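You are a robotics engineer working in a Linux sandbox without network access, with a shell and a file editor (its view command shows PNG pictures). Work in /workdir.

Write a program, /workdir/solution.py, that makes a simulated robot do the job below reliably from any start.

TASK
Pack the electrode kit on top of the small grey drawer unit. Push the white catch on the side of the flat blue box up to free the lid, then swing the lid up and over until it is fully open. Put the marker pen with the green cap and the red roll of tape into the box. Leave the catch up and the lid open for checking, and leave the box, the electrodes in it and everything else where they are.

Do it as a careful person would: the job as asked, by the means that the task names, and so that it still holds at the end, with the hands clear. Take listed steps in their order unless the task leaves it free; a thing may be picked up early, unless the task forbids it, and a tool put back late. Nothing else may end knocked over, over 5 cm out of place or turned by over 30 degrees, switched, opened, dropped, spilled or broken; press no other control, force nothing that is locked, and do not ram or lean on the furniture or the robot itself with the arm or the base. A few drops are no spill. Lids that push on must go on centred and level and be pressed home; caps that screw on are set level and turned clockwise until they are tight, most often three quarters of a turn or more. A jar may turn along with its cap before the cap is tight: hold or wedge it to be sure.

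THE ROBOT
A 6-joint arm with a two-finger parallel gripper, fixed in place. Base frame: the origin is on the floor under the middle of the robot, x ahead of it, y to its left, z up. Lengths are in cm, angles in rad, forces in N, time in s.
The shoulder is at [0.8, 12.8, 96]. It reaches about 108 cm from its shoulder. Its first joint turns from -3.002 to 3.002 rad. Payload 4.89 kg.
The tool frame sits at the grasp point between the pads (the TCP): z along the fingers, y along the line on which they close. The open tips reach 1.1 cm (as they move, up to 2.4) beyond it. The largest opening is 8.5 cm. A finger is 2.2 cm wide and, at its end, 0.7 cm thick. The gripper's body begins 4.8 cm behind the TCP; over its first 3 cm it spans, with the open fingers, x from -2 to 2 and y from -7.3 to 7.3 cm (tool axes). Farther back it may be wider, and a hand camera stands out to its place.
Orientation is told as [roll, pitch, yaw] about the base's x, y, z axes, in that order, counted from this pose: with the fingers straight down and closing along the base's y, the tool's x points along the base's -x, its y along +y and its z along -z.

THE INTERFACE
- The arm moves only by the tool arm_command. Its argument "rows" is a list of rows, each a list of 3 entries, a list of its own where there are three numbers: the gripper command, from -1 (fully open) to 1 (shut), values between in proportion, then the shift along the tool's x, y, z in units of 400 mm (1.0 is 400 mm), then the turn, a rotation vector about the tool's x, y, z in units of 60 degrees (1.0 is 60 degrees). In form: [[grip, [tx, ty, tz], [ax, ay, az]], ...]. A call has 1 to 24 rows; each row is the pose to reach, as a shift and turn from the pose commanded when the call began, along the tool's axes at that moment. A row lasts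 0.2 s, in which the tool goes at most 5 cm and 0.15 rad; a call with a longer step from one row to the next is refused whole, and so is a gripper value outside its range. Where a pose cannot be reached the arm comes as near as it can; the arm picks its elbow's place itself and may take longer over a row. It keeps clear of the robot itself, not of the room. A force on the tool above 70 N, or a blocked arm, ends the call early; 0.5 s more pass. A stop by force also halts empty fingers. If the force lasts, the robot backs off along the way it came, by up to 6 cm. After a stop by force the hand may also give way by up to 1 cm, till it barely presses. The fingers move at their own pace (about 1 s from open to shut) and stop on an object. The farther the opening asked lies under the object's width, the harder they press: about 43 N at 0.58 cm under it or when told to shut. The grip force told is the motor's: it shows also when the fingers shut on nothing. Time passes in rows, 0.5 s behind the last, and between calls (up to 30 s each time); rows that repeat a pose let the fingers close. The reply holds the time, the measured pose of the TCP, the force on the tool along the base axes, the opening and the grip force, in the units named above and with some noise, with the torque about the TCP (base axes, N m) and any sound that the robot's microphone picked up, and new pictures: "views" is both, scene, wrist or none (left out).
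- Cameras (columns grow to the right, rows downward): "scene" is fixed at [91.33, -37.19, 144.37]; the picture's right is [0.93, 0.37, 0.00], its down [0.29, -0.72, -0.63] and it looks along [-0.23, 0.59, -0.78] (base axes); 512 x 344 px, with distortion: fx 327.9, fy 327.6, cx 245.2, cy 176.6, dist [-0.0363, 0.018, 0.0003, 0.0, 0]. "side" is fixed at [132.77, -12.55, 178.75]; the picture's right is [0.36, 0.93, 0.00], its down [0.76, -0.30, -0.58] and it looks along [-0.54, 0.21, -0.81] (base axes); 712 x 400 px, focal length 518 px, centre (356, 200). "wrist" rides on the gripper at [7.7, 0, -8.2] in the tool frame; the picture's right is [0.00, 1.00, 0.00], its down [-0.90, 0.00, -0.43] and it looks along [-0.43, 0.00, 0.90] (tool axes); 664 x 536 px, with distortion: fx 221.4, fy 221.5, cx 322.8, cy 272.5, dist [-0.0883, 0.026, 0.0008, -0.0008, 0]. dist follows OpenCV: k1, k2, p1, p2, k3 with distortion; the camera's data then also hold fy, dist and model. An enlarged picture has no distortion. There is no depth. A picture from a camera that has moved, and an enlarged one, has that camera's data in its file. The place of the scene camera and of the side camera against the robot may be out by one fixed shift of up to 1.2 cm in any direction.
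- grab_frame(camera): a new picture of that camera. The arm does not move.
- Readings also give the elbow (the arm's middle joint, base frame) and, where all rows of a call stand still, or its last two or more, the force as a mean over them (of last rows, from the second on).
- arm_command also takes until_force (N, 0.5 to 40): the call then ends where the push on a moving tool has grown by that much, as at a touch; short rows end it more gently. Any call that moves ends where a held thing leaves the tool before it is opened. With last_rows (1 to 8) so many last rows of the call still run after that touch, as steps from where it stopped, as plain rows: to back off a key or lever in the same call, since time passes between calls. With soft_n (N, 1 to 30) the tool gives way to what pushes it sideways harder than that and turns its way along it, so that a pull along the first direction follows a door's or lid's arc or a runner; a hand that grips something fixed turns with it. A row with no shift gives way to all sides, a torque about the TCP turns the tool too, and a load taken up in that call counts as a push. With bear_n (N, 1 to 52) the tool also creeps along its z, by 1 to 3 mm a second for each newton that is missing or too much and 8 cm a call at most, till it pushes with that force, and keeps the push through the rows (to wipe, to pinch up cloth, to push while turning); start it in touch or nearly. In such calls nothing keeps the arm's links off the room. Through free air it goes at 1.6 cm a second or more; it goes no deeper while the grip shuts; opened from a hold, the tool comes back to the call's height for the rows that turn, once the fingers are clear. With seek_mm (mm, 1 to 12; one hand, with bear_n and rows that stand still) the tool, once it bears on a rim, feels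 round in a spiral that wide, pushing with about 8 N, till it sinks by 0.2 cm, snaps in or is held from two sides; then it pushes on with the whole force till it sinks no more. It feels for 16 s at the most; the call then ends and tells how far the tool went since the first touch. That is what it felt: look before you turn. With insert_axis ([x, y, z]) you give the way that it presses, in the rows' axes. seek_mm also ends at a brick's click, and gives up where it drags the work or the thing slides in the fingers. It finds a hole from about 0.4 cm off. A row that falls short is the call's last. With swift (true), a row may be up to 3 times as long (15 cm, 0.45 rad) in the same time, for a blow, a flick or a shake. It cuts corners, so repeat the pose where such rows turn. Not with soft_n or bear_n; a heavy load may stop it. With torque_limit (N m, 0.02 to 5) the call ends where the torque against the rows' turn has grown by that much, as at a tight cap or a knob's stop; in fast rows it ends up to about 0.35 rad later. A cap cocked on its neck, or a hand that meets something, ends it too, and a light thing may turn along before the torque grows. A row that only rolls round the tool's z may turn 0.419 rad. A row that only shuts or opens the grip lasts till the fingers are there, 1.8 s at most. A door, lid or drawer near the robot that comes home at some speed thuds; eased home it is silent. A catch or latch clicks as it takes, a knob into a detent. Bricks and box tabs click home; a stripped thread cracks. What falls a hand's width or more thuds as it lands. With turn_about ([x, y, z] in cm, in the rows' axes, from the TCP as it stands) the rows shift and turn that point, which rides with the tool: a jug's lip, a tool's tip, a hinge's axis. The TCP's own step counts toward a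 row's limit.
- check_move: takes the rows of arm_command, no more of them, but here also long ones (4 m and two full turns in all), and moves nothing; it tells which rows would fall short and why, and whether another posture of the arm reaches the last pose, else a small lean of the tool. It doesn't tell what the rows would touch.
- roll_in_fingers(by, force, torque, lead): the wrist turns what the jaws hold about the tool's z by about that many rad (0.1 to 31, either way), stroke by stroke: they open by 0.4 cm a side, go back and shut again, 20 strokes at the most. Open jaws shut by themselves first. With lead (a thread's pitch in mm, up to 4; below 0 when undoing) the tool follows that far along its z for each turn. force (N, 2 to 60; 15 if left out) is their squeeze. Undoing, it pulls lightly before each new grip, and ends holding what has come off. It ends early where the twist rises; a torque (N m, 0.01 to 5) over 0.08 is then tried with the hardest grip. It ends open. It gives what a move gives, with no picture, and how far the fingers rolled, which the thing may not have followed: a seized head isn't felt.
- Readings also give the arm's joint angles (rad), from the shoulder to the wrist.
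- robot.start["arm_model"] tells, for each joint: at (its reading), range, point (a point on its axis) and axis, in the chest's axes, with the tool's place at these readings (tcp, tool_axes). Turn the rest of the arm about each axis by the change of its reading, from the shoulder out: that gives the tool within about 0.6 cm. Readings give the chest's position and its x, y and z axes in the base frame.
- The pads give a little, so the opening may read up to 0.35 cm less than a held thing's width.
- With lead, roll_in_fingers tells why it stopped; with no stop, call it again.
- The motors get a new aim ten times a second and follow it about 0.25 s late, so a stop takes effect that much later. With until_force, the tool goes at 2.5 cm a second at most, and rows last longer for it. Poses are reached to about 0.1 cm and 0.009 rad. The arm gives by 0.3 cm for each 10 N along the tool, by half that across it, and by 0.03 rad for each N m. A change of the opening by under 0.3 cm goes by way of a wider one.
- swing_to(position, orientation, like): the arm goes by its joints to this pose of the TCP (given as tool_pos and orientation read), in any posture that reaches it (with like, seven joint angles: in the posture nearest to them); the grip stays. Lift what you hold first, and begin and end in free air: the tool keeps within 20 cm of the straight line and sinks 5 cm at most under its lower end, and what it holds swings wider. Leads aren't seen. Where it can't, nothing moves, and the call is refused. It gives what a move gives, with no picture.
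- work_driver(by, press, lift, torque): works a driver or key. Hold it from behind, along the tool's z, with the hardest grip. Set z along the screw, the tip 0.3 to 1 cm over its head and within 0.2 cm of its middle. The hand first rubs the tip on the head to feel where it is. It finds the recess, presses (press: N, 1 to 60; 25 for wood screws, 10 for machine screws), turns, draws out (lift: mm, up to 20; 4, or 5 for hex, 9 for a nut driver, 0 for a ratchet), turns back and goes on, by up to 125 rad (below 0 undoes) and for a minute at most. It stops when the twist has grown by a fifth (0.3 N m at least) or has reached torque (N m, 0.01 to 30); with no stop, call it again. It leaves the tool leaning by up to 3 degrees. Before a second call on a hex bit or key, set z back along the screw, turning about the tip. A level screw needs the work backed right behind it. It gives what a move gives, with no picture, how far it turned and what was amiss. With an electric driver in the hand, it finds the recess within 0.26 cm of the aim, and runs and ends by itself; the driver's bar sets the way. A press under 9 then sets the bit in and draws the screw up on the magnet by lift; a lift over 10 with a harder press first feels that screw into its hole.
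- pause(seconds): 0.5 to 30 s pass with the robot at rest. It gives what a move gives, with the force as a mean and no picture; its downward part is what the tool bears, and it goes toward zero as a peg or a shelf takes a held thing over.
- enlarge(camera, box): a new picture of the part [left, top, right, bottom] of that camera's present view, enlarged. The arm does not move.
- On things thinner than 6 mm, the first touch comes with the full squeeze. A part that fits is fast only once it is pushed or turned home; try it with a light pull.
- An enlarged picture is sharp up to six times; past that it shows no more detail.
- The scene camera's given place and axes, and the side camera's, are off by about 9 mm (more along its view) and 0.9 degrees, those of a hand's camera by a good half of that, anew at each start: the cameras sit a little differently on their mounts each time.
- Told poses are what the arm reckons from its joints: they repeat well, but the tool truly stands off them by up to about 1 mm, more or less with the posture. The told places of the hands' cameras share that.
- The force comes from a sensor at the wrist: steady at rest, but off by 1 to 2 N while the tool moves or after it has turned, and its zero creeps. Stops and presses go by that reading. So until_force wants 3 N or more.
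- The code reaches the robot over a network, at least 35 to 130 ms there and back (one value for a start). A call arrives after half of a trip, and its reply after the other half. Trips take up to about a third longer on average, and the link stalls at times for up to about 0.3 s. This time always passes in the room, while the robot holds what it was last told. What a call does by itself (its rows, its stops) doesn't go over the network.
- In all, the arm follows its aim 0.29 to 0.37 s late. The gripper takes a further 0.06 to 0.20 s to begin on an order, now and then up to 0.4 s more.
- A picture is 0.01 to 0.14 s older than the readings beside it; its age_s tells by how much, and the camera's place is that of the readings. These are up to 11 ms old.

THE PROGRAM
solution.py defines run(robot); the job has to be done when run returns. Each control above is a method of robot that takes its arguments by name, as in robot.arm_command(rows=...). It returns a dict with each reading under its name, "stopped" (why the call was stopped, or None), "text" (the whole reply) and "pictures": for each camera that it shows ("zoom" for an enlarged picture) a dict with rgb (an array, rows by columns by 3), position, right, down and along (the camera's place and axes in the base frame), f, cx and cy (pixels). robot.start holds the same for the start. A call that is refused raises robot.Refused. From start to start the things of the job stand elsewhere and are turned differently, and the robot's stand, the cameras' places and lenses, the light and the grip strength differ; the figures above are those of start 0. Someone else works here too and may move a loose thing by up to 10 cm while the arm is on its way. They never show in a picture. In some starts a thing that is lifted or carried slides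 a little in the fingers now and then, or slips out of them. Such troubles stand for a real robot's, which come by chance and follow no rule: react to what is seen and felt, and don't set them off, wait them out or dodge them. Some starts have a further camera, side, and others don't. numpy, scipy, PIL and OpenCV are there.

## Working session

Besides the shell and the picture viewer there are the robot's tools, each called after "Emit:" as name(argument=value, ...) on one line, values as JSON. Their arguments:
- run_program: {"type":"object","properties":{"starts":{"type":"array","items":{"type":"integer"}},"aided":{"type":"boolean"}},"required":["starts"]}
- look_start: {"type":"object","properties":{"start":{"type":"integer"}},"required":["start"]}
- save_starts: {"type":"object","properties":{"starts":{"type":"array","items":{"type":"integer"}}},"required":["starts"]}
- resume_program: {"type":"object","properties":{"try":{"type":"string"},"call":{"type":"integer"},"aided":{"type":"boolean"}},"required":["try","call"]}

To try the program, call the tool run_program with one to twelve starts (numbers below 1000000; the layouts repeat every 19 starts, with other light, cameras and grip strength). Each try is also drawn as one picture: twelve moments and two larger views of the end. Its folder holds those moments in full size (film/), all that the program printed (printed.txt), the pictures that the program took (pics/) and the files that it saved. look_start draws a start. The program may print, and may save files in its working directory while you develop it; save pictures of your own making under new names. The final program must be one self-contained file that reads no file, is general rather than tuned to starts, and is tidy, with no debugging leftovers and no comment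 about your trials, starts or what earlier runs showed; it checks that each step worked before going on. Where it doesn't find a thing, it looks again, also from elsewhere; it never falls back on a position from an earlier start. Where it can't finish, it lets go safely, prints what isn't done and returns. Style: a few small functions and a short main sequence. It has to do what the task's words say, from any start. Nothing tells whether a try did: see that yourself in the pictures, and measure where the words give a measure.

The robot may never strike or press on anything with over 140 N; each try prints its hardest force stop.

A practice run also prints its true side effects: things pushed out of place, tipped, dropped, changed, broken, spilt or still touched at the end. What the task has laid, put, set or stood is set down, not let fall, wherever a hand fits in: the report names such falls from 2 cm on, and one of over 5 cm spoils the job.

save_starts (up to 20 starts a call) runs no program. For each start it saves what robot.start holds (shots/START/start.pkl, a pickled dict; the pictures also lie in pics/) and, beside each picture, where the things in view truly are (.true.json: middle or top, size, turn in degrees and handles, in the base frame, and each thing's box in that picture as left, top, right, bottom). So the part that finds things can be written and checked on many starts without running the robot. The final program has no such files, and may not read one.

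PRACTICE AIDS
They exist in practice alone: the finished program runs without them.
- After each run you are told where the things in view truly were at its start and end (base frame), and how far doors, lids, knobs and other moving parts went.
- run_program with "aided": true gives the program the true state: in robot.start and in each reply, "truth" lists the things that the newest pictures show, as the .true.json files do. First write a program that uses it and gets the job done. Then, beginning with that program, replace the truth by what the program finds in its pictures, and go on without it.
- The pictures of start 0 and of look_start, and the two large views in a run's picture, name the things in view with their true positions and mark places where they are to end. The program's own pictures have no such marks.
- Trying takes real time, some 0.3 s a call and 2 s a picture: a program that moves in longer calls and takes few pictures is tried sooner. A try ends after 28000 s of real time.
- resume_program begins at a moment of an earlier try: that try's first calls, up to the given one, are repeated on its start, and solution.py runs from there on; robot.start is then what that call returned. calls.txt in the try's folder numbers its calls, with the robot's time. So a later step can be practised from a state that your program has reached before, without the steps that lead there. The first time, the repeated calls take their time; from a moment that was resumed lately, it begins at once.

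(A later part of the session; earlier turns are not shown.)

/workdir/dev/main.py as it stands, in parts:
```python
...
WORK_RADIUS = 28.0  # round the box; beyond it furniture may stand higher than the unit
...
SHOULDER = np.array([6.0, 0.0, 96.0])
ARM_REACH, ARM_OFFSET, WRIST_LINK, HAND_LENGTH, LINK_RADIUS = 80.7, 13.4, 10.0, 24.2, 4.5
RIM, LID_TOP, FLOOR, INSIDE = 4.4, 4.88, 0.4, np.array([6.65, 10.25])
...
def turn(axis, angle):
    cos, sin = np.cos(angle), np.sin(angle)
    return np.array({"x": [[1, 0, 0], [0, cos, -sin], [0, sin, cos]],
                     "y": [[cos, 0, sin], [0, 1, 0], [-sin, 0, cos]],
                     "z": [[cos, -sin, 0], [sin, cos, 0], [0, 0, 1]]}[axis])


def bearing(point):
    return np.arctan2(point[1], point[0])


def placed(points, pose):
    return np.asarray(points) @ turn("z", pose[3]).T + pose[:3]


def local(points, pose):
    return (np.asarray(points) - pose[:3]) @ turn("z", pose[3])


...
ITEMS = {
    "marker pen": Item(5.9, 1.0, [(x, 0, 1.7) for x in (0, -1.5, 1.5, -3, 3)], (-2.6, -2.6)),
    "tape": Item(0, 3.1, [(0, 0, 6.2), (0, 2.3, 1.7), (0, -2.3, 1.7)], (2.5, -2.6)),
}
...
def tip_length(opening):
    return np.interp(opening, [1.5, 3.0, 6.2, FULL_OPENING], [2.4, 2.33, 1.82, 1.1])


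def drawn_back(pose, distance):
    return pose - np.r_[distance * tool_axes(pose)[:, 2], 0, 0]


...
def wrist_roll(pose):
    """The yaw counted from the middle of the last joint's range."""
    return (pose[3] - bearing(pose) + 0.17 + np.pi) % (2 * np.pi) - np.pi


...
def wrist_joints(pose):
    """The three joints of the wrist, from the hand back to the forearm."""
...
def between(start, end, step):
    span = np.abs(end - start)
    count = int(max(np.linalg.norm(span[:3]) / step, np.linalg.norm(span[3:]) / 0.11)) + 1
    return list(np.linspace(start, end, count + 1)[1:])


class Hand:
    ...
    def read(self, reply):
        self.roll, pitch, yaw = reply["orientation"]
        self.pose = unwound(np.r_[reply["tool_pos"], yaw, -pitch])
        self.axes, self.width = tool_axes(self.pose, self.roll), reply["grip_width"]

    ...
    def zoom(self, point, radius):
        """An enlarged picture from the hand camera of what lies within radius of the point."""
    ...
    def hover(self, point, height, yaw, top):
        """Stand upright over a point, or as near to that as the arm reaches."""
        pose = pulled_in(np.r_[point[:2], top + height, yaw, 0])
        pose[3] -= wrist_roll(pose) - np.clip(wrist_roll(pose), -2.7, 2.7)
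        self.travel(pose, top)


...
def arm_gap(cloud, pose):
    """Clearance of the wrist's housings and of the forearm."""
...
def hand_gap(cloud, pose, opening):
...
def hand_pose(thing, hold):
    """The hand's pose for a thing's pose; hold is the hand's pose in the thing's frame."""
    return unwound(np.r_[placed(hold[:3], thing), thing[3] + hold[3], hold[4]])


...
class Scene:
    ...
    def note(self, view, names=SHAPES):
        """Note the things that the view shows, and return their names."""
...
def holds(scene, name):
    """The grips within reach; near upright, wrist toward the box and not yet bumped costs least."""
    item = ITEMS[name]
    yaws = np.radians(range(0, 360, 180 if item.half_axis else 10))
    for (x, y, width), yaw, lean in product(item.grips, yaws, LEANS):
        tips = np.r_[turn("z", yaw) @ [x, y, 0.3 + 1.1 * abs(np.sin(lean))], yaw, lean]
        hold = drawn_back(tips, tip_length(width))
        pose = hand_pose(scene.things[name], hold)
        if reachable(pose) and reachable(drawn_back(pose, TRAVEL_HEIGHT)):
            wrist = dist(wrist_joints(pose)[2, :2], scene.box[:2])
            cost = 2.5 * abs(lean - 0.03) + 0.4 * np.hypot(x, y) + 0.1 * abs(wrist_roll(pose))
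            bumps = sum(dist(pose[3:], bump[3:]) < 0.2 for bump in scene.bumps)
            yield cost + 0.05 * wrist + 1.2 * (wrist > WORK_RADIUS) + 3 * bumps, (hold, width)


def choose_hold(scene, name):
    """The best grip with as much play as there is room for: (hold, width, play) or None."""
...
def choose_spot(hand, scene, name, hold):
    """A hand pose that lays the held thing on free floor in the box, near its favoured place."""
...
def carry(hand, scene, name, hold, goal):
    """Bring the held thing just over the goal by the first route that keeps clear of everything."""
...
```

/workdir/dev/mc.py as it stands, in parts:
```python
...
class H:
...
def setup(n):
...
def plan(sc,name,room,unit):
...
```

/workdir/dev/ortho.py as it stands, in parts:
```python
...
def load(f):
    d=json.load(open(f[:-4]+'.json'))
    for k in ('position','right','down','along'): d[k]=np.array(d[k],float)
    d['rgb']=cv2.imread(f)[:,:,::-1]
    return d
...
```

Emit:
run_program(starts=[2], aided=true)

```text
start 2: the program ran to its end; ended at 69 s after 38 calls; force stops 17, the hardest at 97 N; side effects: none; picture: runs/021_start2/film.png
truly, at the start (base frame, cm): electrode box catch middle [61.3, 6.5, 65.6], turned to -0.0 degrees (shut 0.0, open 90.0); electrode box lid middle [71.2, 7.1, 64.6], turned to -0.0 degrees (shut 0.0, open 105.0); marker pen middle [65.1, -2.7, 60.9], turned 136.0 degrees; electrode box middle [70.7, 6.6, 62.5], turned 135.0 degrees; insulating tape middle [72.0, -15.0, 60.9], turned -133.0 degrees
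truly, at the end (base frame, cm): electrode box catch middle [61.3, 6.5, 65.6], turned to -0.0 degrees (shut 0.0, open 90.0); electrode box lid middle [71.2, 7.1, 64.6], turned to -0.0 degrees (shut 0.0, open 105.0); marker pen middle [65.1, -2.7, 60.9], turned 136.0 degrees; electrode box middle [70.7, 6.6, 62.5], turned 135.0 degrees; insulating tape middle [72.0, -15.0, 60.9], turned -133.0 degrees; stapler arm middle [92.4, 17.0, 64.1], turned to -0.0 degrees (shut 0.0, open 9.0); stapler middle [92.5, 17.1, 61.6], turned -135.0 degrees; lid middle [85.4, -6.9, 70.6], turned -45.0 degrees; washing soda tub middle [85.4, -6.9, 65.4], turned -45.0 degrees; top drawer unit drawer middle [81.5, 0.9, 50.3], slid to 0.0 (shut 0.0, open 45.5)
truly, parts that move: electrode box catch turns from 0 (shut) to 90 (open) degrees: -0 at the start, -0 to -0 on the way, -0 at the end; electrode box lid turns from 0 (shut) to 105 (open) degrees: -0 at the start, -0 to -0 on the way, -0 at the end; stapler arm turns from 0 (shut) to 9 (open) degrees: -0 at the start, -0 to -0 on the way, -0 at the end; top drawer unit drawer slides from 0 (shut) to 455 (open) mm: 0 at the start, 0 to 0 on the way, 0 at the end
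e is now the measured one []
-2.6 -0.49 0.6 [-2.38 -0.72 -0.39  0.06 -0.12] 0.703 stopped in row 3: the force on the tool passed its limit at 85 N (the readings are from after the stop); the commanded pose is now the measured one []
-2.6 -0.49 0.8 [-2.59 -0.77 -0.89  0.07 -0.12] 0.702 stopped in row 3: the force on the tool passed its limit at 82 N (the readings are from after the stop); the commanded pose is now the measured one []
-2.6 -0.49 1.0 [-2.74 -0.77 -1.32  0.06 -0.12] 0.698 stopped in row 3: the force on the tool passed its limit at 71 N (the readings are from after the stop); the commanded pose is now the measured one ['out of reach, approached as far as the arm can: row 3 (row 3: joint 3 at its end (1 is at the shoulder); short by 0.3 cm and 0.017 rad)']
-2.6 -0.49 1.3 [-2.72 -0.87 -0.89  0.08 -0.14] 0.693 stopped in row 3: the force on the tool passed its limit at 81 N (the readings are from after the stop); the commanded pose is now the measured one ['out of reach, approached as far as the arm can: row 2 (row 2: joint 3 at its end (1 is at the shoulder); short by 0.4 cm and 0.017 rad)']
0.1 0.25 -1 [-0.05  0.05 -0.14  0.01 -0.01] 0.436 None []
0.1 0.25 0 [ 0.03 -0.03  0.   -0.    0.  ] 0.311 None []
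0.1 0.25 0.3 [-0.05 -0.03  0.03 -0.    0.  ] 0.284 None []
0.1 0.25 0.6 [0.15 0.02 0.06 0.05 0.01] 0.188 None []
0.1 0.25 0.8 [ 0.61  0.24 -0.02  0.12  0.04] 0.239 stopped in row 2: the force on the tool passed its limit at 94 N (the readings are from after the stop); the commanded pose is now the measured one []
0.1 0.25 1.0 [ 0.56  0.32 -0.17  0.15  0.04] 0.232 stopped in row 3: the force on the tool passed its limit at 89 N (the readings are from after the stop); the commanded pose is now the measured one []
0.1 0.25 1.3 [ 0.37  0.33 -0.56  0.18  0.05] 0.222 stopped in row 3: the force on the tool passed its limit at 74 N (the readings are from after the stop); the commanded pose is now the measured one ['out of reach, approached as far as the arm can: row 2 (row 2: joint 3 at its end (1 is at the shoulder); short by 0.1 cm and 0.087 rad)']
1.7 -0.24 -1 [0.02 0.09 0.07 0.   0.  ] 0.445 None []
1.7 -0.24 0 [ 0.   -0.02  0.02 -0.    0.  ] 0.321 None []
1.7 -0.24 0.3 [ 0.   -0.02 -0.02 -0.   -0.01] 0.265 None []
1.7 -0.24 0.6 [-0.05 -0.01  0.02  0.    0.  ] 0.199 None []
1.7 -0.24 0.8 [ 0.04  0.08 -0.01  0.    0.  ] 0.087 None []
1.7 -0.24 1.0 [ 0.02 -0.05 -0.08 -0.01 -0.  ] 0.11 None []
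1.7 -0.24 1.3 [-0.18 -0.04  0.07  0.    0.  ] 0.07 None []
```

```bash
cd /workdir/dev; python3 - <<'E'
s=open('main.py').read()
def rep(a,b):
    global s
    assert s.count(a)==1,(a,s.count(a))
    s=s.replace(a,b)
rep("= 80.7, 13.4","= 81.1, 13.4")
rep("""        tips = np.r_[turn("z", yaw) @ [x, y, 0.3 + 1.1 * abs(np.sin(lean))], yaw, lean]
        hold = drawn_back(tips, tip_length(width))
""","""        tips = turn("z", yaw) @ [x + 0.8 * np.sin(lean), y, 0.3 + 1.1 * abs(np.sin(lean))]
        hold = drawn_back(np.r_[tips, yaw, lean], tip_length(width))
""")
open('main.py','w').write(s)
E
cat > mkresume.py <<'E'
import pickle,sys,numpy as np
L,am=pickle.load(open(f'/workdir/runs/{sys.argv[1]}/log.pkl','rb'))
p=[l for l in L if l[0]=='pic'][-1]
box=[l for l in open(f'/workdir/runs/{sys.argv[1]}/log.txt') if l.startswith('look_at_box')][-1].split('[')[1].split(']')[0]
print(f'''

def find_box(hand, scene):
    hand.mount = np.array({p[4].tolist()})
    scene.box = np.array([{box}]) * [1, 1, 1, np.pi / 180]; scene.top = scene.box[2]
    hand.hover(scene.box, 38, bearing(scene.box), scene.top)
    scene.note(hand.zoom(scene.box[:3], 45))
_run0 = run
def run(robot):
    robot.start = dict(robot.pause(seconds=0.5), arm_model=None, pictures={{c: robot.grab_frame(camera=c)["pictures"][c] for c in ("scene", "wrist")}})
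    _run0(robot)
''')
E
cd ..; python3 dev/mkresume.py 020_start79 > dev/res.py; cat dev/main.py dev/res.py dev/shim.py > solution.py; cd dev; OMP_NUM_THREADS=1 python3 mc.py 40 5 3
```

```text
3 tape 5 [16.1 16.2] h0.4/l-21/w6.2/p1.6 gap0.5 spot2.5,-2.6 ROUTEROOM0.8 z13 n4 7.9s
3 tape 7 [17.  13.1] h2.3/l-14/w1.7/p1.6 gap0.3 spot2.5,-2.6 ROUTEROOM0.2 z13 n4 9.9s
3 tape 8 [17.2 19.4] NOHOLD 0.3s
3 tape 12 [13.8 14.9] h0.2/l-14/w6.2/p1.6 gap0.4 spot2.5,-2.6 ROUTEROOM0.0 z13 n4 9.4s
3 tape 17 [13.1 18.8] h2.4/l-21/w1.7/p1.6 gap0.6 spot2.5,-2.6 ROUTEROOM0.6 z13 n4 7.0s
3 tape 19 [15.  10.2] NOHOLD 1.0s
3 tape 24 [14.9 16.9] h0.4/l-21/w6.2/p1.6 gap1.0 spot2.5,-2.6 ROUTEROOM0.6 z13 n4 7.4s
3 tape 26 [14.5 14.7] h0.2/l-14/w6.2/p1.6 gap0.5 spot2.5,-2.6 ROUTEROOM0.0 z13 n4 11.3s
3 tape 29 [14.7 12.7] NOHOLD 1.5s
3 tape 39 [14.3 18. ] h2.4/l-21/w1.7/p1.6 gap0.7 spot2.5,-2.6 ROUTEROOM0.6 z13 n4 6.5s
10 80
```

Emit:
resume_program(try="020_start79", call=65, aided=true)

```text
start 79: the program ran to its end; ended at 247 s after 35 calls; force stops 0; side effects: none; picture: runs/022_start79/film.png
truly, at the start (base frame, cm): electrode box catch middle [75.2, 33.0, 65.6], turned to -0.0 degrees (shut 0.0, open 90.0); electrode box lid middle [76.2, 23.2, 64.6], turned to -0.0 degrees (shut 0.0, open 105.0); marker pen middle [59.0, 7.1, 60.9], turned -45.0 degrees; electrode box middle [75.7, 23.7, 62.5], turned 47.0 degrees; insulating tape middle [97.4, 8.6, 60.9], turned 153.0 degrees
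truly, at the end (base frame, cm): electrode box catch middle [75.5, 32.8, 65.6], turned to 88.4 degrees (shut 0.0, open 90.0); electrode box lid middle [83.6, 16.3, 71.4], turned to 105.0 degrees (shut 0.0, open 105.0); marker pen middle [73.0, 22.4, 61.3], turned -132.0 degrees; electrode box middle [76.1, 23.2, 62.5], turned 47.0 degrees; insulating tape middle [77.1, 19.0, 61.3], turned 58.0 degrees; snap electrode middle [80.8, 27.3, 60.8], turned 47.0 degrees; snap electrode middle [78.3, 29.3, 60.8], turned 47.0 degrees; snap electrode middle [83.2, 25.4, 60.8], turned 47.0 degrees; snap electrode middle [80.4, 30.5, 60.8], turned 47.0 degrees; snap electrode middle [82.8, 28.5, 60.8], turned 47.0 degrees; snap electrode middle [85.3, 26.6, 60.8], turned 47.0 degrees; lid middle [90.4, -0.1, 70.6], turned -45.0 degrees; stapler arm middle [97.4, 23.9, 64.1], turned to -0.0 degrees (shut 0.0, open 9.0); stapler middle [97.5, 24.0, 61.6], turned -135.0 degrees; washing soda tub middle [90.4, -0.1, 65.4], turned -45.0 degrees; top drawer unit drawer middle [81.5, 8.0, 50.3], slid to 0.0 (shut 0.0, open 45.5)
truly, parts that move: electrode box catch turns from 0 (shut) to 90 (open) degrees: -0 at the start, -0 to 88.4 on the way, 88.4 at the end; electrode box lid turns from 0 (shut) to 105 (open) degrees: -0 at the start, -0 to 105 on the way, 105 at the end; stapler arm turns from 0 (shut) to 9 (open) degrees: -0 at the start, -0 to -0 on the way, -0 at the end; top drawer unit drawer slides from 0 (shut) to 455 (open) mm: 0 at the start, 0 to 0 on the way, 0 at the end; middle drawer unit drawer slides from 0 (shut) to 455 (open) mm: 0 at the start, 0 to 0 on the way, 0 at the end
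Done: the catch and the lid are open; the marker pen and the tape are in the box.
```

```bash
cd /workdir; cat runs/022_start79/log.txt | grep -v "find blue\|find green\|find yellow\|find red 288" | cut -c1-200; git -C /workdir status 2>/dev/null | head -1; grep -n "ARM_REACH,\|0.8 \* np.sin" dev/main.py
```

```text
    #4 t162.8 n12 [76.75, 22.54, 98.1] [-0.002, 0.278] F[1.2, 0.2, 5.4] w8.53  
   find red 48 0.73 [107.1, 9.95, 60.07, 352.86] 0.2s
    #6 t167.0 n12 [75.97, 23.12, 89.98] [0.005, -0.73] F[1.9, 0.4, 10.7] w8.53  
   find red 48 0.79 [107.17, 10.05, 60.07, 18.35] 0.4s
look_at_box [76.76, 22.63, 60.07, 317.21] lid 102 catch 90 contents 466  
    #8 t172.4 n10 [95.59, 8.93, 90.12] [-0.002, 0.091] F[1.0, -0.1, 6.6] w8.53  
   find red 48 0.91 [107.1, 10.06, 60.07, 145.66] 0.5s
search ['tape'] True 1.0s
choose_hold ['tape'] None 0.2s
    #10 t174.7 n2 [95.59, 8.95, 90.14] [0.0, 0.089] F[1.0, -0.1, 6.8] w8.53  
    #11 t177.4 n10 [75.98, 23.22, 90.08] [0.003, -0.742] F[1.9, 0.3, 11.1] w8.53  
   find red 48 0.79 [107.23, 10.01, 60.07, 144.77] 0.2s
look_at_box [76.85, 22.59, 60.07, 317.41] lid 102 catch 90 contents 471  
    #13 t182.4 n10 [95.63, 8.99, 90.09] [0.005, 0.091] F[1.1, 0.8, 6.5] w8.53  
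   find red 48 0.91 [107.07, 10.08, 60.07, 200.24] 0.2s
search ['tape'] True 0.7s
choose_hold ['tape'] [[1.13, -2.14, 2.93, 0.17, -0.49], 1.7, 1.6] 0.2s
    #15 t188.8 n24 [95.2, 6.0, 85.5] [0.454, -2.398] F[2.0, 1.1, 17.0] w8.53  
    #16 t190.1 n3 [95.11, 5.77, 85.06] [0.487, -2.615] F[1.9, 0.9, 17.5] w8.53  
    #17 t196.2 n18 [100.42, 8.84, 73.64] [0.487, -2.613] F[-0.2, -0.1, 0.2] w8.53 7 
   find red 48 0.94 [107.1, 10.09, 60.07, 206.77] 0.2s
    #19 t198.2 n1 [100.42, 8.84, 73.65] [0.487, -2.613] F[-0.5, -0.4, 0.4] w3.32  
    #20 t199.4 n3 [102.83, 10.25, 68.23] [0.494, -2.606] F[-0.4, -0.2, -0.3] w3.32  
    #21 t202.7 n13 [105.26, 11.73, 63.06] [0.487, -2.613] F[-0.1, -0.1, 0.1] w3.32 6 
      TRUTH insulating tape [107.0, 10.2, 61.0] 156.0 1
    #22 t204.0 n1 [105.29, 11.72, 63.13] [0.487, -2.613] F[0.4, -0.6, 2.5] w1.89  
measure_hold ['tape'] [1.04, -2.15, 2.93, 0.17, -0.49] 0.2s
pick ['tape'] True 0.4s
choose_spot ['tape'] [78.9, 20.38, 63.4, 1.87, -0.49] 1.3s
      TRUTH insulating tape [82.5, 19.6, 83.8] 157.0 2
    #24 t218.8 n24 [80.75, 21.1, 86.01] [0.487, -2.616] F[0.2, -0.4, -0.6] w1.84  
      TRUTH insulating tape [78.6, 23.4, 83.7] -59.0 2
    #25 t224.3 n24 [79.13, 21.18, 85.93] [0.485, -0.097] F[-1.8, 0.9, -8.9] w1.84  
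      TRUTH insulating tape [77.0, 19.0, 71.8] 56.0 5
    #26 t229.8 n24 [78.84, 20.45, 74.06] [0.487, 1.874] F[-2.2, -0.6, -18.5] w1.76  
      TRUTH insulating tape [77.1, 18.9, 65.8] 56.0 5
    #27 t231.3 n4 [78.94, 20.36, 68.06] [0.489, 1.878] F[-2.2, -0.4, -17.9] w1.76  
carry ['tape'] True 7.9s
measure_hold ['tape'] [1.13, -2.14, 2.93, 0.17, -0.49] 0.2s
      TRUTH insulating tape [77.0, 18.9, 62.3] 56.0 5
    #29 t233.8 n8 [78.87, 20.42, 64.59] [0.489, 1.868] F[0.0, 0.0, -0.4] w1.76 4 
      TRUTH insulating tape [77.1, 19.0, 61.6] 56.0 5
    #30 t236.2 n13 [78.93, 20.4, 63.86] [0.487, 1.868] F[0.0, 0.3, 0.2] w1.76 4 ["stopped in row 9: the force on the tool changed by as much as was asked; the commanded pose now lies on the row's line
set_down [] True 0.0s
      TRUTH insulating tape [77.1, 19.0, 61.3] 58.0 0
    #31 t237.9 n1 [78.93, 20.41, 63.85] [0.494, 1.871] F[-0.3, 0.0, 0.2] w2.48  
put_in_box ['tape'] None 9.4s
    #32 t240.2 n8 [75.45, 31.19, 85.11] [0.489, 1.876] F[-0.1, -0.4, -0.7] w2.48  
    #33 t245.6 n24 [76.07, 23.88, 89.71] [0.038, -0.536] F[1.6, 0.1, 10.1] w8.48  
    #34 t246.9 n3 [76.16, 23.29, 90.02] [0.002, -0.745] F[2.0, 0.2, 11.2] w8.48  
   find red 48 0.9 [77.25, 18.81, 60.07, 25.09] 0.2s
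look_at_box [76.78, 22.61, 60.07, 317.26] lid 102 catch 90 contents 857  
26:ARM_REACH, ARM_OFFSET, WRIST_LINK, HAND_LENGTH, LINK_RADIUS = 81.1, 13.4, 10.0, 24.2, 4.5
574:        tips = turn("z", yaw) @ [x + 0.8 * np.sin(lean), y, 0.3 + 1.1 * abs(np.sin(lean))]
```

View /workdir/runs/022_start79/film.png

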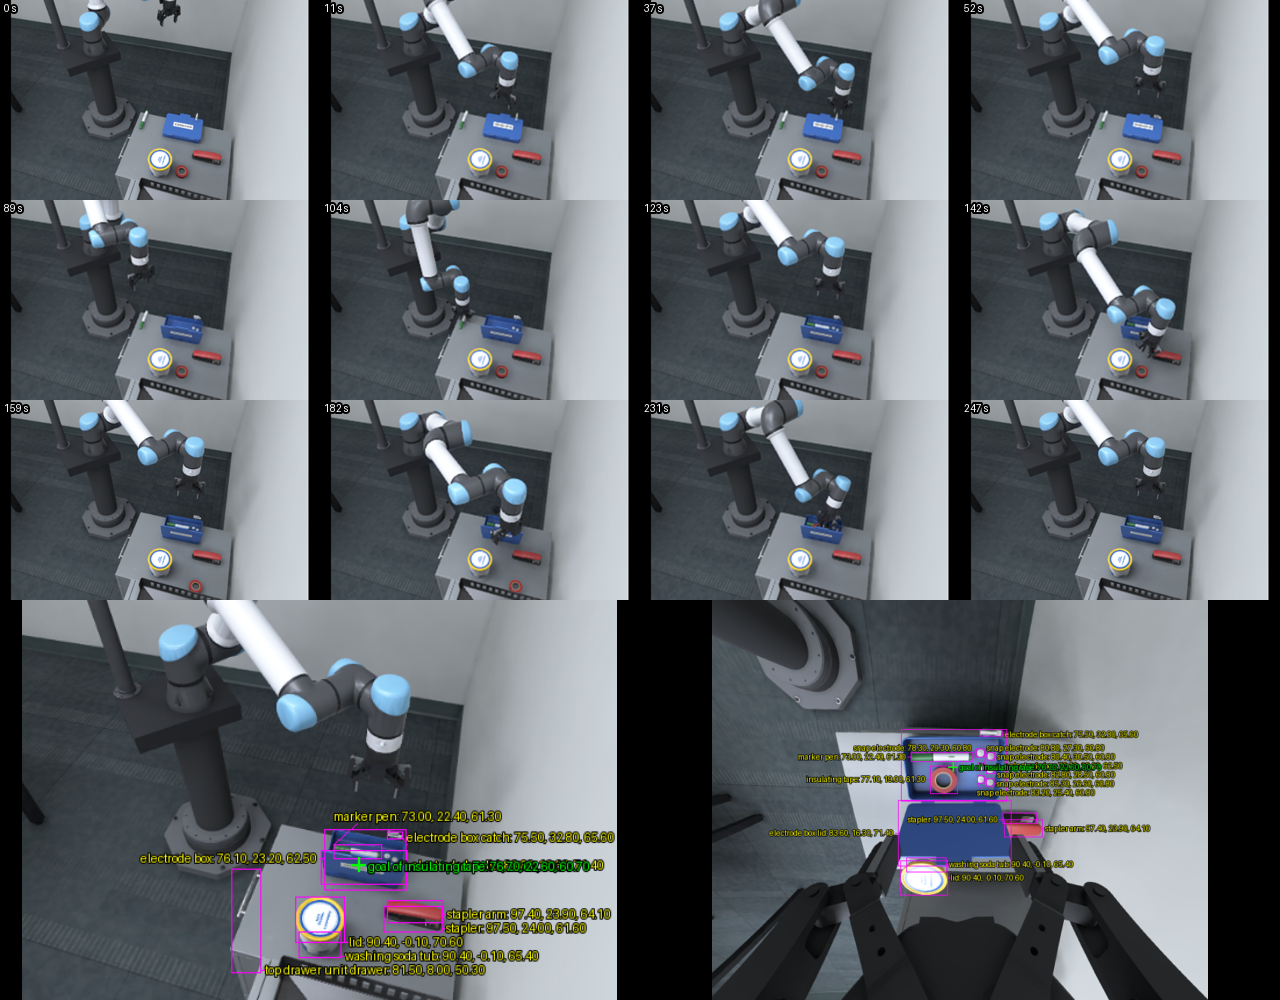

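```bash
cd /workdir/dev; cat > t3b.py <<'E'
from mc import *
rng=np.random.default_rng(1)
for L_ in (main.LEANS, np.radians(np.linspace(-28,28,17)), np.radians(np.linspace(-31.5,31.5,19))):
    main.LEANS=L_; out=[]; t=time.time()
    for uv in [(17.2,19.4),(15,10.2),(14.7,12.7),(15.9,13.7),(16,19),(18,10),(18.5,15),(17,8)]:
        sc,unit,room=setup(3); sc.things['marker pen']=np.r_[placed([-2.6,-2.6,0],sc.box),sc.box[3]+np.pi/2]
        sc.things['tape'][:3]=placed([*uv,0],unit); k=0
        for _ in range(5):
            sc.things['tape'][3]=rng.uniform(0,6); k+=choose_hold(sc,'tape') is not None
        out.append(k)
    print(len(L_),out,round((time.time()-t)/40,2))
E
OMP_NUM_THREADS=1 python3 t3b.py
```

```text
9 [0, 0, 2, 5, 5, 0, 5, 0] 1.32
17 [0, 0, 5, 5, 5, 0, 5, 0] 2.25
19 [5, 0, 5, 5, 5, 0, 5, 0] 2.3
```

```bash
cd /workdir/dev; sed -i 's/^LEANS = .*/LEANS = np.radians(np.linspace(-31.5, 31.5, 19))/' main.py; cat > nominal.py <<'E'
from mc import *
for n in map(int,sys.argv[1:]):
    for name in ITEMS:
        sc,unit,room=setup(n)
        if name=='tape': sc.things['marker pen']=np.r_[placed([-2.6,-2.6,0],sc.box),sc.box[3]+np.pi/2]
        t=time.time(); print(n,name[:4],plan(sc,name,room,unit),f'{time.time()-t:.1f}s')
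E
(OMP_NUM_THREADS=1 python3 nominal.py 0 1 2 3 4 5 6 7 8 > /tmp/n1.txt &) ; OMP_NUM_THREADS=1 python3 nominal.py 9 10 11 12 13 14 15 16 17 18 > /tmp/n2.txt; sleep 3; cat /tmp/n1.txt /tmp/n2.txt; awk 'length>100' main.py; grep -n "#" main.py | grep -v "# -----"; python3 -m pyflakes main.py 2>&1 | head
```

```text
0 mark h0.1/l4/w1.7/p1.6 gap7.5 spot-2.6,-2.6 z6 n3 0.6s
0 tape h0.1/l4/w6.2/p1.6 gap6.0 spot2.5,-2.6 z6 n2 2.4s
1 mark h0.1/l4/w1.7/p1.6 gap5.2 spot-2.1,-2.6 z6 n2 0.6s
1 tape h0.1/l4/w6.2/p1.6 gap2.6 spot2.5,-2.6 z6 n3 3.6s
2 mark h0.1/l4/w1.7/p1.6 gap0.5 spot-2.1,-2.6 z6 n3 0.8s
2 tape h0.3/l18/w6.2/p1.6 gap1.9 spot2.5,-2.6 z6 n3 4.2s
3 mark h0.0/l0/w1.7/p1.6 gap7.5 spot-2.1,-2.6 z6 n2 0.6s
3 tape h2.3/l7/w1.7/p1.6 gap1.1 spot2.5,-2.6 z23 n2 6.6s
4 mark h0.1/l4/w1.7/p1.6 gap2.5 spot-2.1,-2.6 z6 n2 0.6s
4 tape h0.0/l0/w6.2/p1.6 gap1.8 spot2.5,-2.6 z6 n2 3.1s
5 mark h0.0/l0/w1.7/p1.6 gap3.5 spot-2.1,-2.6 z6 n3 0.5s
5 tape h0.4/l21/w6.2/p1.6 gap2.2 spot2.5,-2.6 z6 n2 3.3s
6 mark h0.1/l4/w1.7/p1.6 gap6.7 spot-2.1,-2.6 z6 n2 0.4s
6 tape h0.5/l28/w6.2/p1.6 gap2.0 spot2.5,-2.6 z6 n2 2.7s
7 mark h0.1/l4/w1.7/p1.6 gap4.3 spot-2.6,-2.6 z9 n2 0.6s
7 tape h0.1/l7/w6.2/p1.6 gap1.7 spot2.5,-2.6 z8 n3 3.4s
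8 mark h0.7/l24/w1.7/p1.6 gap3.5 spot-2.1,-2.6 ROUTEROOM0.0 z6 n2 0.6s
8 tape h0.0/l0/w6.2/p1.6 gap1.5 spot2.5,-2.6 z6 n3 3.5s
9 mark h0.1/l4/w1.7/p1.6 gap3.9 spot-2.1,-2.6 z9 n2 0.5s
9 tape h0.1/l4/w6.2/p1.6 gap1.6 spot2.5,-2.6 z13 n2 4.4s
10 mark h0.5/l-18/w1.7/p1.6 gap4.4 spot-2.1,-2.6 z6 n3 0.3s
10 tape h2.3/l4/w1.7/p1.6 gap1.6 ROOM0.4 WAYROOM0.4(arm0.4) spot2.5,-2.6 z13 n3 4.3s
11 mark h0.0/l0/w1.7/p1.6 gap5.5 spot-2.1,-2.6 z6 n3 0.8s
11 tape h0.1/l4/w6.2/p1.6 gap1.8 spot2.5,-2.6 z8 n3 4.0s
12 mark h0.0/l0/w1.7/p1.6 gap2.6 spot-2.1,-2.6 z6 n2 0.3s
12 tape h0.1/l4/w6.2/p1.6 gap4.7 spot2.5,-2.6 z6 n3 3.5s
13 mark h0.1/l4/w1.7/p1.6 gap4.2 spot-2.1,-2.6 z6 n3 0.6s
13 tape h0.1/l4/w6.2/p1.6 gap2.5 spot2.5,-2.6 z6 n3 3.2s
14 mark h0.1/l4/w1.7/p1.6 gap2.0 spot-2.1,-2.6 z6 n3 1.1s
14 tape h0.1/l4/w6.2/p1.6 gap1.8 spot2.5,-2.6 z6 n4 2.7s
15 mark h0.1/l4/w1.7/p1.6 gap3.8 spot-2.1,-2.6 z6 n2 0.3s
15 tape h0.1/l4/w6.2/p1.6 gap2.3 spot2.5,-2.6 z13 n2 3.2s
16 mark h0.2/l-7/w1.7/p1.6 gap1.4 spot-2.6,-2.6 z9 n2 0.6s
16 tape h0.0/l0/w6.2/p1.6 gap1.7 spot2.5,-2.6 z6 n3 3.0s
17 mark h0.0/l0/w1.7/p1.6 gap2.4 spot-2.1,-2.6 z6 n3 0.5s
17 tape h0.1/l4/w6.2/p1.6 gap3.0 spot2.5,-2.6 z6 n3 2.3s
18 mark h0.1/l4/w1.7/p1.6 gap1.7 spot-2.6,-2.6 z6 n3 0.9s
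18 tape h0.1/l4/w6.2/p1.6 gap1.5 spot2.5,-2.6 EDGE0.5 z6 n4 3.4s
19:UNIT_HEIGHT = 60.0  # first guess, measured during calibration
20:TRAVEL_HEIGHT = 25.0  # over the unit: clears the open lid
21:WORK_RADIUS = 28.0  # round the box; beyond it furniture may stand higher than the unit
24:PLAYS = 1.6, RELEASE, -1.0  # room asked for round a grip; with the last the fingers may brush past
84:# patches: (convex solids, holes) that show in the colour; body: points to keep the hand off.
86:# Its footprint lies within radius of its axis; grips: (x, y, width); spot: its place in the box.
python3.13: No module named pyflakes
```

```bash
cd /workdir/dev; cat > t8.py <<'E'
from mc import *
np.set_printoptions(suppress=True,linewidth=150,precision=1)
for n,name in ((8,'marker pen'),(10,'tape')):
    sc,unit,room=setup(n)
    if name=='tape': sc.things['marker pen']=np.r_[placed([-2.6,-2.6,0],sc.box),sc.box[3]+np.pi/2]
    hold,w,play=choose_hold(sc,name); pose=hand_pose(sc.things[name],hold); h=H(pose,w)
    goal=choose_spot(h,sc,name,hold); carry(h,sc,name,hold,goal)
    print('box',local(sc.box[:3],unit),np.degrees(sc.box[3]-unit[3]))
    for p in [pose]+[p for leg in zip(h.route,h.route[1:]) for p in between(*leg,6)]+[goal]:
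        j=wrist_joints(p)
        print(local(p[:3],unit),np.degrees([p[3]-unit[3],p[4]]),f'gap {hand_gap(room,p,w):.1f} arm {arm_gap(room,p):.1f}',local(j,unit).ravel(),f'{dist(j[2,:2],sc.box[:2]):.1f}')
E
OMP_NUM_THREADS=1 python3 t8.py
```

```text
box [-13.5  10.1   0. ] 1.9999999999999964
[-18.3 -10.4   2.9] [-62.   24.5] gap 17.2 arm 30.1 [-23.   -1.6  25.  -28.8  -9.5  26.9 -18.1 -17.5  26.9] 27.9
[-18.7  -4.8   8.9] [-67.2  24.5] gap 13.3 arm 24.1 [-22.6   4.4  31.  -28.1  -3.6  33.4 -17.  -11.1  33.4] 21.4
[-17.9  -1.6   8.9] [-72.4  24.5] gap 9.7 arm 20.6 [-21.    8.   31.  -26.3  -0.   33.7 -15.1  -7.5  33.7] 17.6
[-17.1   1.6   8.9] [-77.6  24.5] gap 6.3 arm 17.1 [-19.3  11.4  31.  -24.5   3.4  34.  -13.3  -3.9  34. ] 14.0
[-16.3   4.8   8.9] [-82.8  24.5] gap 3.1 arm 13.7 [-17.6  14.8  31.  -22.7   6.9  34.2 -11.5  -0.4  34.2] 10.7
[-15.5   8.    8.9] [-88.   24.5] gap 0.1 arm 10.5 [-15.9  18.1  31.  -20.9  10.2  34.5  -9.7   3.   34.5] 8.1
[-15.5   8.    8. ] [-88.   24.5] gap 0.0 arm 10.4 [-15.9  18.1  30.1 -20.9  10.2  33.6  -9.7   3.   33.6] 8.1
[-15.5   8.    3.3] [-88.   24.5] gap 0.0 arm 10.4 [-15.9  18.1  25.4 -20.9  10.2  28.9  -9.7   3.   28.9] 8.1
box [-8.   7.1  0. ] 90.0
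[14.3 19.5  2.8] [37.   3.5] gap 0.4 arm 0.4 [13.1 18.6 26.9  9.1  9.5 26.4 21.3  4.1 26.4] 29.5
[12.5 17.9 15.8] [42.9  3.5] gap 9.2 arm 9.9 [11.4 16.9 39.9  7.4  7.8 39.3 19.7  2.4 39.3] 28.1
[11.3 16.8 15.8] [48.8  3.5] gap 10.3 arm 10.3 [10.3 15.7 39.9  6.4  6.5 39.3 18.7  1.3 39.3] 27.4
[10.1 15.7 15.8] [54.7  3.5] gap 10.8 arm 10.8 [ 9.3 14.5 39.9  5.4  5.3 39.3 17.8  0.1 39.3] 26.7
[ 8.9 14.6 15.8] [60.6  3.5] gap 11.4 arm 11.4 [ 8.2 13.3 39.9  4.4  4.1 39.3 16.8 -1.  39.3] 26.1
[ 7.7 13.5 15.8] [66.4  3.5] gap 12.0 arm 12.0 [ 7.2 12.2 39.9  3.4  2.9 39.3 15.8 -2.1 39.3] 25.5
[ 6.6 12.4 15.8] [72.3  3.5] gap 12.7 arm 12.7 [ 6.1 11.  39.9  2.4  1.7 39.3 14.9 -3.2 39.3] 25.1
[ 5.4 11.3 15.8] [78.2  3.5] gap 13.4 arm 13.4 [ 5.1  9.8 39.9  1.5  0.5 39.3 13.9 -4.3 39.3] 24.7
[ 4.2 10.2 15.8] [84.1  3.5] gap 14.3 arm 14.3 [ 4.   8.7 39.9  0.5 -0.6 39.3 13.  -5.4 39.3] 24.4
[ 3.   9.1 15.8] [90.   3.5] gap 15.2 arm 15.2 [ 3.   7.6 39.9 -0.5 -1.8 39.3 12.1 -6.4 39.3] 24.2
[-2.3  9.3 15.8] [90.   3.5] gap 18.3 arm 18.3 [-2.3  7.8 39.9 -5.2 -1.8 39.3  7.7 -5.6 39.3] 20.1
[-7.7  9.5 15.8] [90.   3.5] gap 18.5 arm 19.9 [-7.7  8.  39.9 -9.9 -1.7 39.3  3.2 -4.7 39.3] 16.2
[-7.7  9.5 11.8] [90.   3.5] gap 18.5 arm 20.0 [-7.7  8.  36.  -9.9 -1.7 35.4  3.2 -4.7 35.4] 16.2
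[-7.7  9.5  7.9] [90.   3.5] gap 18.5 arm 19.0 [-7.7  8.  32.  -9.9 -1.7 31.4  3.2 -4.7 31.4] 16.2
[-7.7  9.5  3.2] [90.   3.5] gap 17.8 arm 17.8 [-7.7  8.  27.3 -9.9 -1.7 26.7  3.2 -4.7 26.7] 16.2
```

```bash
cd /workdir/dev; python3 - <<'E'
s=open('main.py').read()
def rep(a,b):
    global s
    assert s.count(a)==1,(a,s.count(a))
    s=s.replace(a,b)
rep("WORK_RADIUS = 28.0  # round the box; beyond it furniture may stand higher than the unit","WORK_RADII = 26.0, 31.0  # round the box: from surely free to where higher furniture may stand")
rep("""            bumps = sum(dist(pose[3:], bump[3:]) < 0.2 for bump in scene.bumps)
            yield cost + 0.05 * wrist + 1.2 * (wrist > WORK_RADIUS) + 3 * bumps, (hold, width)
""","""            cost += 0.05 * wrist + np.interp(wrist, WORK_RADII, (0, 1.8))
            bumps = sum(dist(pose[3:], bump[3:]) < 0.2 for bump in scene.bumps)
            yield cost + 3 * bumps, (hold, width)
""")
open('main.py','w').write(s)
E
(OMP_NUM_THREADS=1 python3 nominal.py 0 1 2 3 4 5 6 7 8 9 10 11 12 13 14 15 16 17 18 > /tmp/n1.txt &) ; OMP_NUM_THREADS=1 python3 mc.py 30 5 10; OMP_NUM_THREADS=1 python3 t8.py | grep -A1 box; while pgrep -f nominal.py >/dev/null; do sleep 2; done; grep -v "/l[04]/" /tmp/n1.txt; grep "ROOM" /tmp/n1.txt
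```

```text
10 tape 0 [15.8 17.7] h2.3/l4/w1.7/p1.6 gap1.6 ROOM0.4 WAYROOM0.4(arm0.4) spot2.5,-2.6 z13 n3 4.3s
10 tape 20 [ 8.1 24.1] h0.3/l18/w6.2/p1.6 gap1.6 ROOM0.5 WAYROOM0.1(arm0.1) spot2.5,-2.6 z13 n3 3.1s
2 60
box [-13.5  10.1   0. ] 1.9999999999999964
[-18.4 -10.3   2.9] [-62.   31.5] gap 11.1 arm 27.6 [-24.3   0.9  23.5 -29.7  -7.1  26.3 -18.7 -14.7  26.3] 25.3
--
box [-8.   7.1  0. ] 90.0
[14.3 19.5  2.8] [37.   3.5] gap 0.4 arm 0.4 [13.1 18.6 26.9  9.1  9.5 26.4 21.3  4.1 26.4] 29.5
2 tape h0.3/l18/w6.2/p1.6 gap1.9 spot2.5,-2.6 z6 n3 3.8s
3 tape h2.3/l7/w1.7/p1.6 gap1.1 spot2.5,-2.6 z23 n2 6.6s
5 tape h0.5/l-28/w6.2/p1.6 gap3.1 spot2.5,-2.6 z6 n3 2.8s
6 tape h0.5/l32/w6.2/p1.6 gap1.5 spot2.5,-2.6 z8 n3 2.4s
7 tape h0.1/l7/w6.2/p1.6 gap1.7 spot2.5,-2.6 z8 n3 2.4s
8 mark h0.8/l32/w1.7/p1.6 gap2.9 spot-1.6,-2.6 z6 n2 0.5s
10 mark h0.7/l-24/w1.7/p1.6 gap3.7 spot-1.6,-2.6 z6 n3 0.4s
16 mark h0.2/l-7/w1.7/p1.6 gap1.4 spot-2.6,-2.6 z9 n2 0.6s
10 tape h2.3/l4/w1.7/p1.6 gap1.6 ROOM0.4 WAYROOM0.4(arm0.4) spot2.5,-2.6 z13 n3 4.0s
```

```bash
cd /workdir/dev; python3 - <<'E'
s=open('main.py').read()
def rep(a,b):
    global s
    assert s.count(a)==1,(a,s.count(a))
    s=s.replace(a,b)
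rep("WORK_RADII = 26.0, 31.0  # round the box: from surely free to where higher furniture may stand","WORK_RADIUS = 29.0  # round the box; beyond it furniture may stand higher than the unit")
rep("""            cost = 2.5 * abs(lean - 0.03) + 0.4 * np.hypot(x, y) + 0.1 * abs(wrist_roll(pose))
            cost += 0.05 * wrist + np.interp(wrist, WORK_RADII, (0, 1.8))
            bumps = sum(dist(pose[3:], bump[3:]) < 0.2 for bump in scene.bumps)
            yield cost + 3 * bumps, (hold, width)
""","""            bumps = sum(dist(pose[3:], bump[3:]) < 0.2 for bump in scene.bumps)
            cost = 2.5 * abs(lean - 0.02) + 4 * lean ** 2 + 0.1 * abs(wrist_roll(pose))
            cost += 0.4 * np.hypot(x, y) + 0.05 * wrist + 1.2 * (wrist > WORK_RADIUS) + 3 * bumps
            yield cost, (hold, width)
""")
open('main.py','w').write(s)
E
(OMP_NUM_THREADS=1 python3 nominal.py 0 1 2 3 4 5 6 7 8 9 10 11 12 13 14 15 16 17 18 > /tmp/n1.txt &) ; OMP_NUM_THREADS=1 python3 mc.py 40 5 10; OMP_NUM_THREADS=1 python3 t8.py | grep -A1 box; while pgrep -f "python3 nominal" >/dev/null; do sleep 2; done; grep -v "/l[04]/" /tmp/n1.txt; grep "ROOM" /tmp/n1.txt; awk 'length>100' main.py
```

```text
0 80
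box [-13.5  10.1   0. ] 1.9999999999999964
[-18.  -11.    2.7] [118.   0.] gap 38.3 arm 39.5 [-18.  -11.   26.9 -25.1 -18.   26.9 -15.7 -27.6  26.9] 37.7
--
box [-8.   7.1  0. ] 90.0
[14.2 19.5  2.8] [37.  7.] gap 1.5 arm 1.5 [11.9 17.7 26.8  7.9  8.6 25.8 20.2  3.2 25.8] 28.4
2 tape h0.2/l14/w6.2/p1.6 gap1.8 spot2.5,-2.6 z6 n3 3.0s
3 tape h2.3/l7/w1.7/p1.6 gap1.1 spot2.5,-2.6 z23 n2 7.3s
4 mark h0.5/l18/w1.7/p1.6 gap1.6 spot-2.1,-2.6 z6 n3 0.7s
5 tape h0.4/l21/w6.2/p1.6 gap2.2 spot2.5,-2.6 z6 n2 2.7s
7 tape h0.1/l7/w6.2/p1.6 gap1.7 spot2.5,-2.6 z8 n3 3.1s
10 mark h0.4/l-14/w1.7/p1.6 gap4.8 spot-2.1,-2.6 z6 n3 0.9s
10 tape h2.3/l7/w1.7/p1.6 gap1.0 spot2.5,-2.6 z13 n3 4.4s
16 mark h0.2/l-7/w1.7/p1.6 gap1.4 spot-2.6,-2.6 z9 n2 0.8s
```

```bash
cd /workdir; cp dev/main.py dev/main_v6.py; cp dev/main.py solution.py; grep -n -i "truth\|open(\|pickle\|start [0-9]\|layout\|debug" solution.py; wc -l solution.py; md5sum solution.py
```

```text
761 solution.py
18684b1682078026fa14f3ee6c81dbbe  solution.py
```

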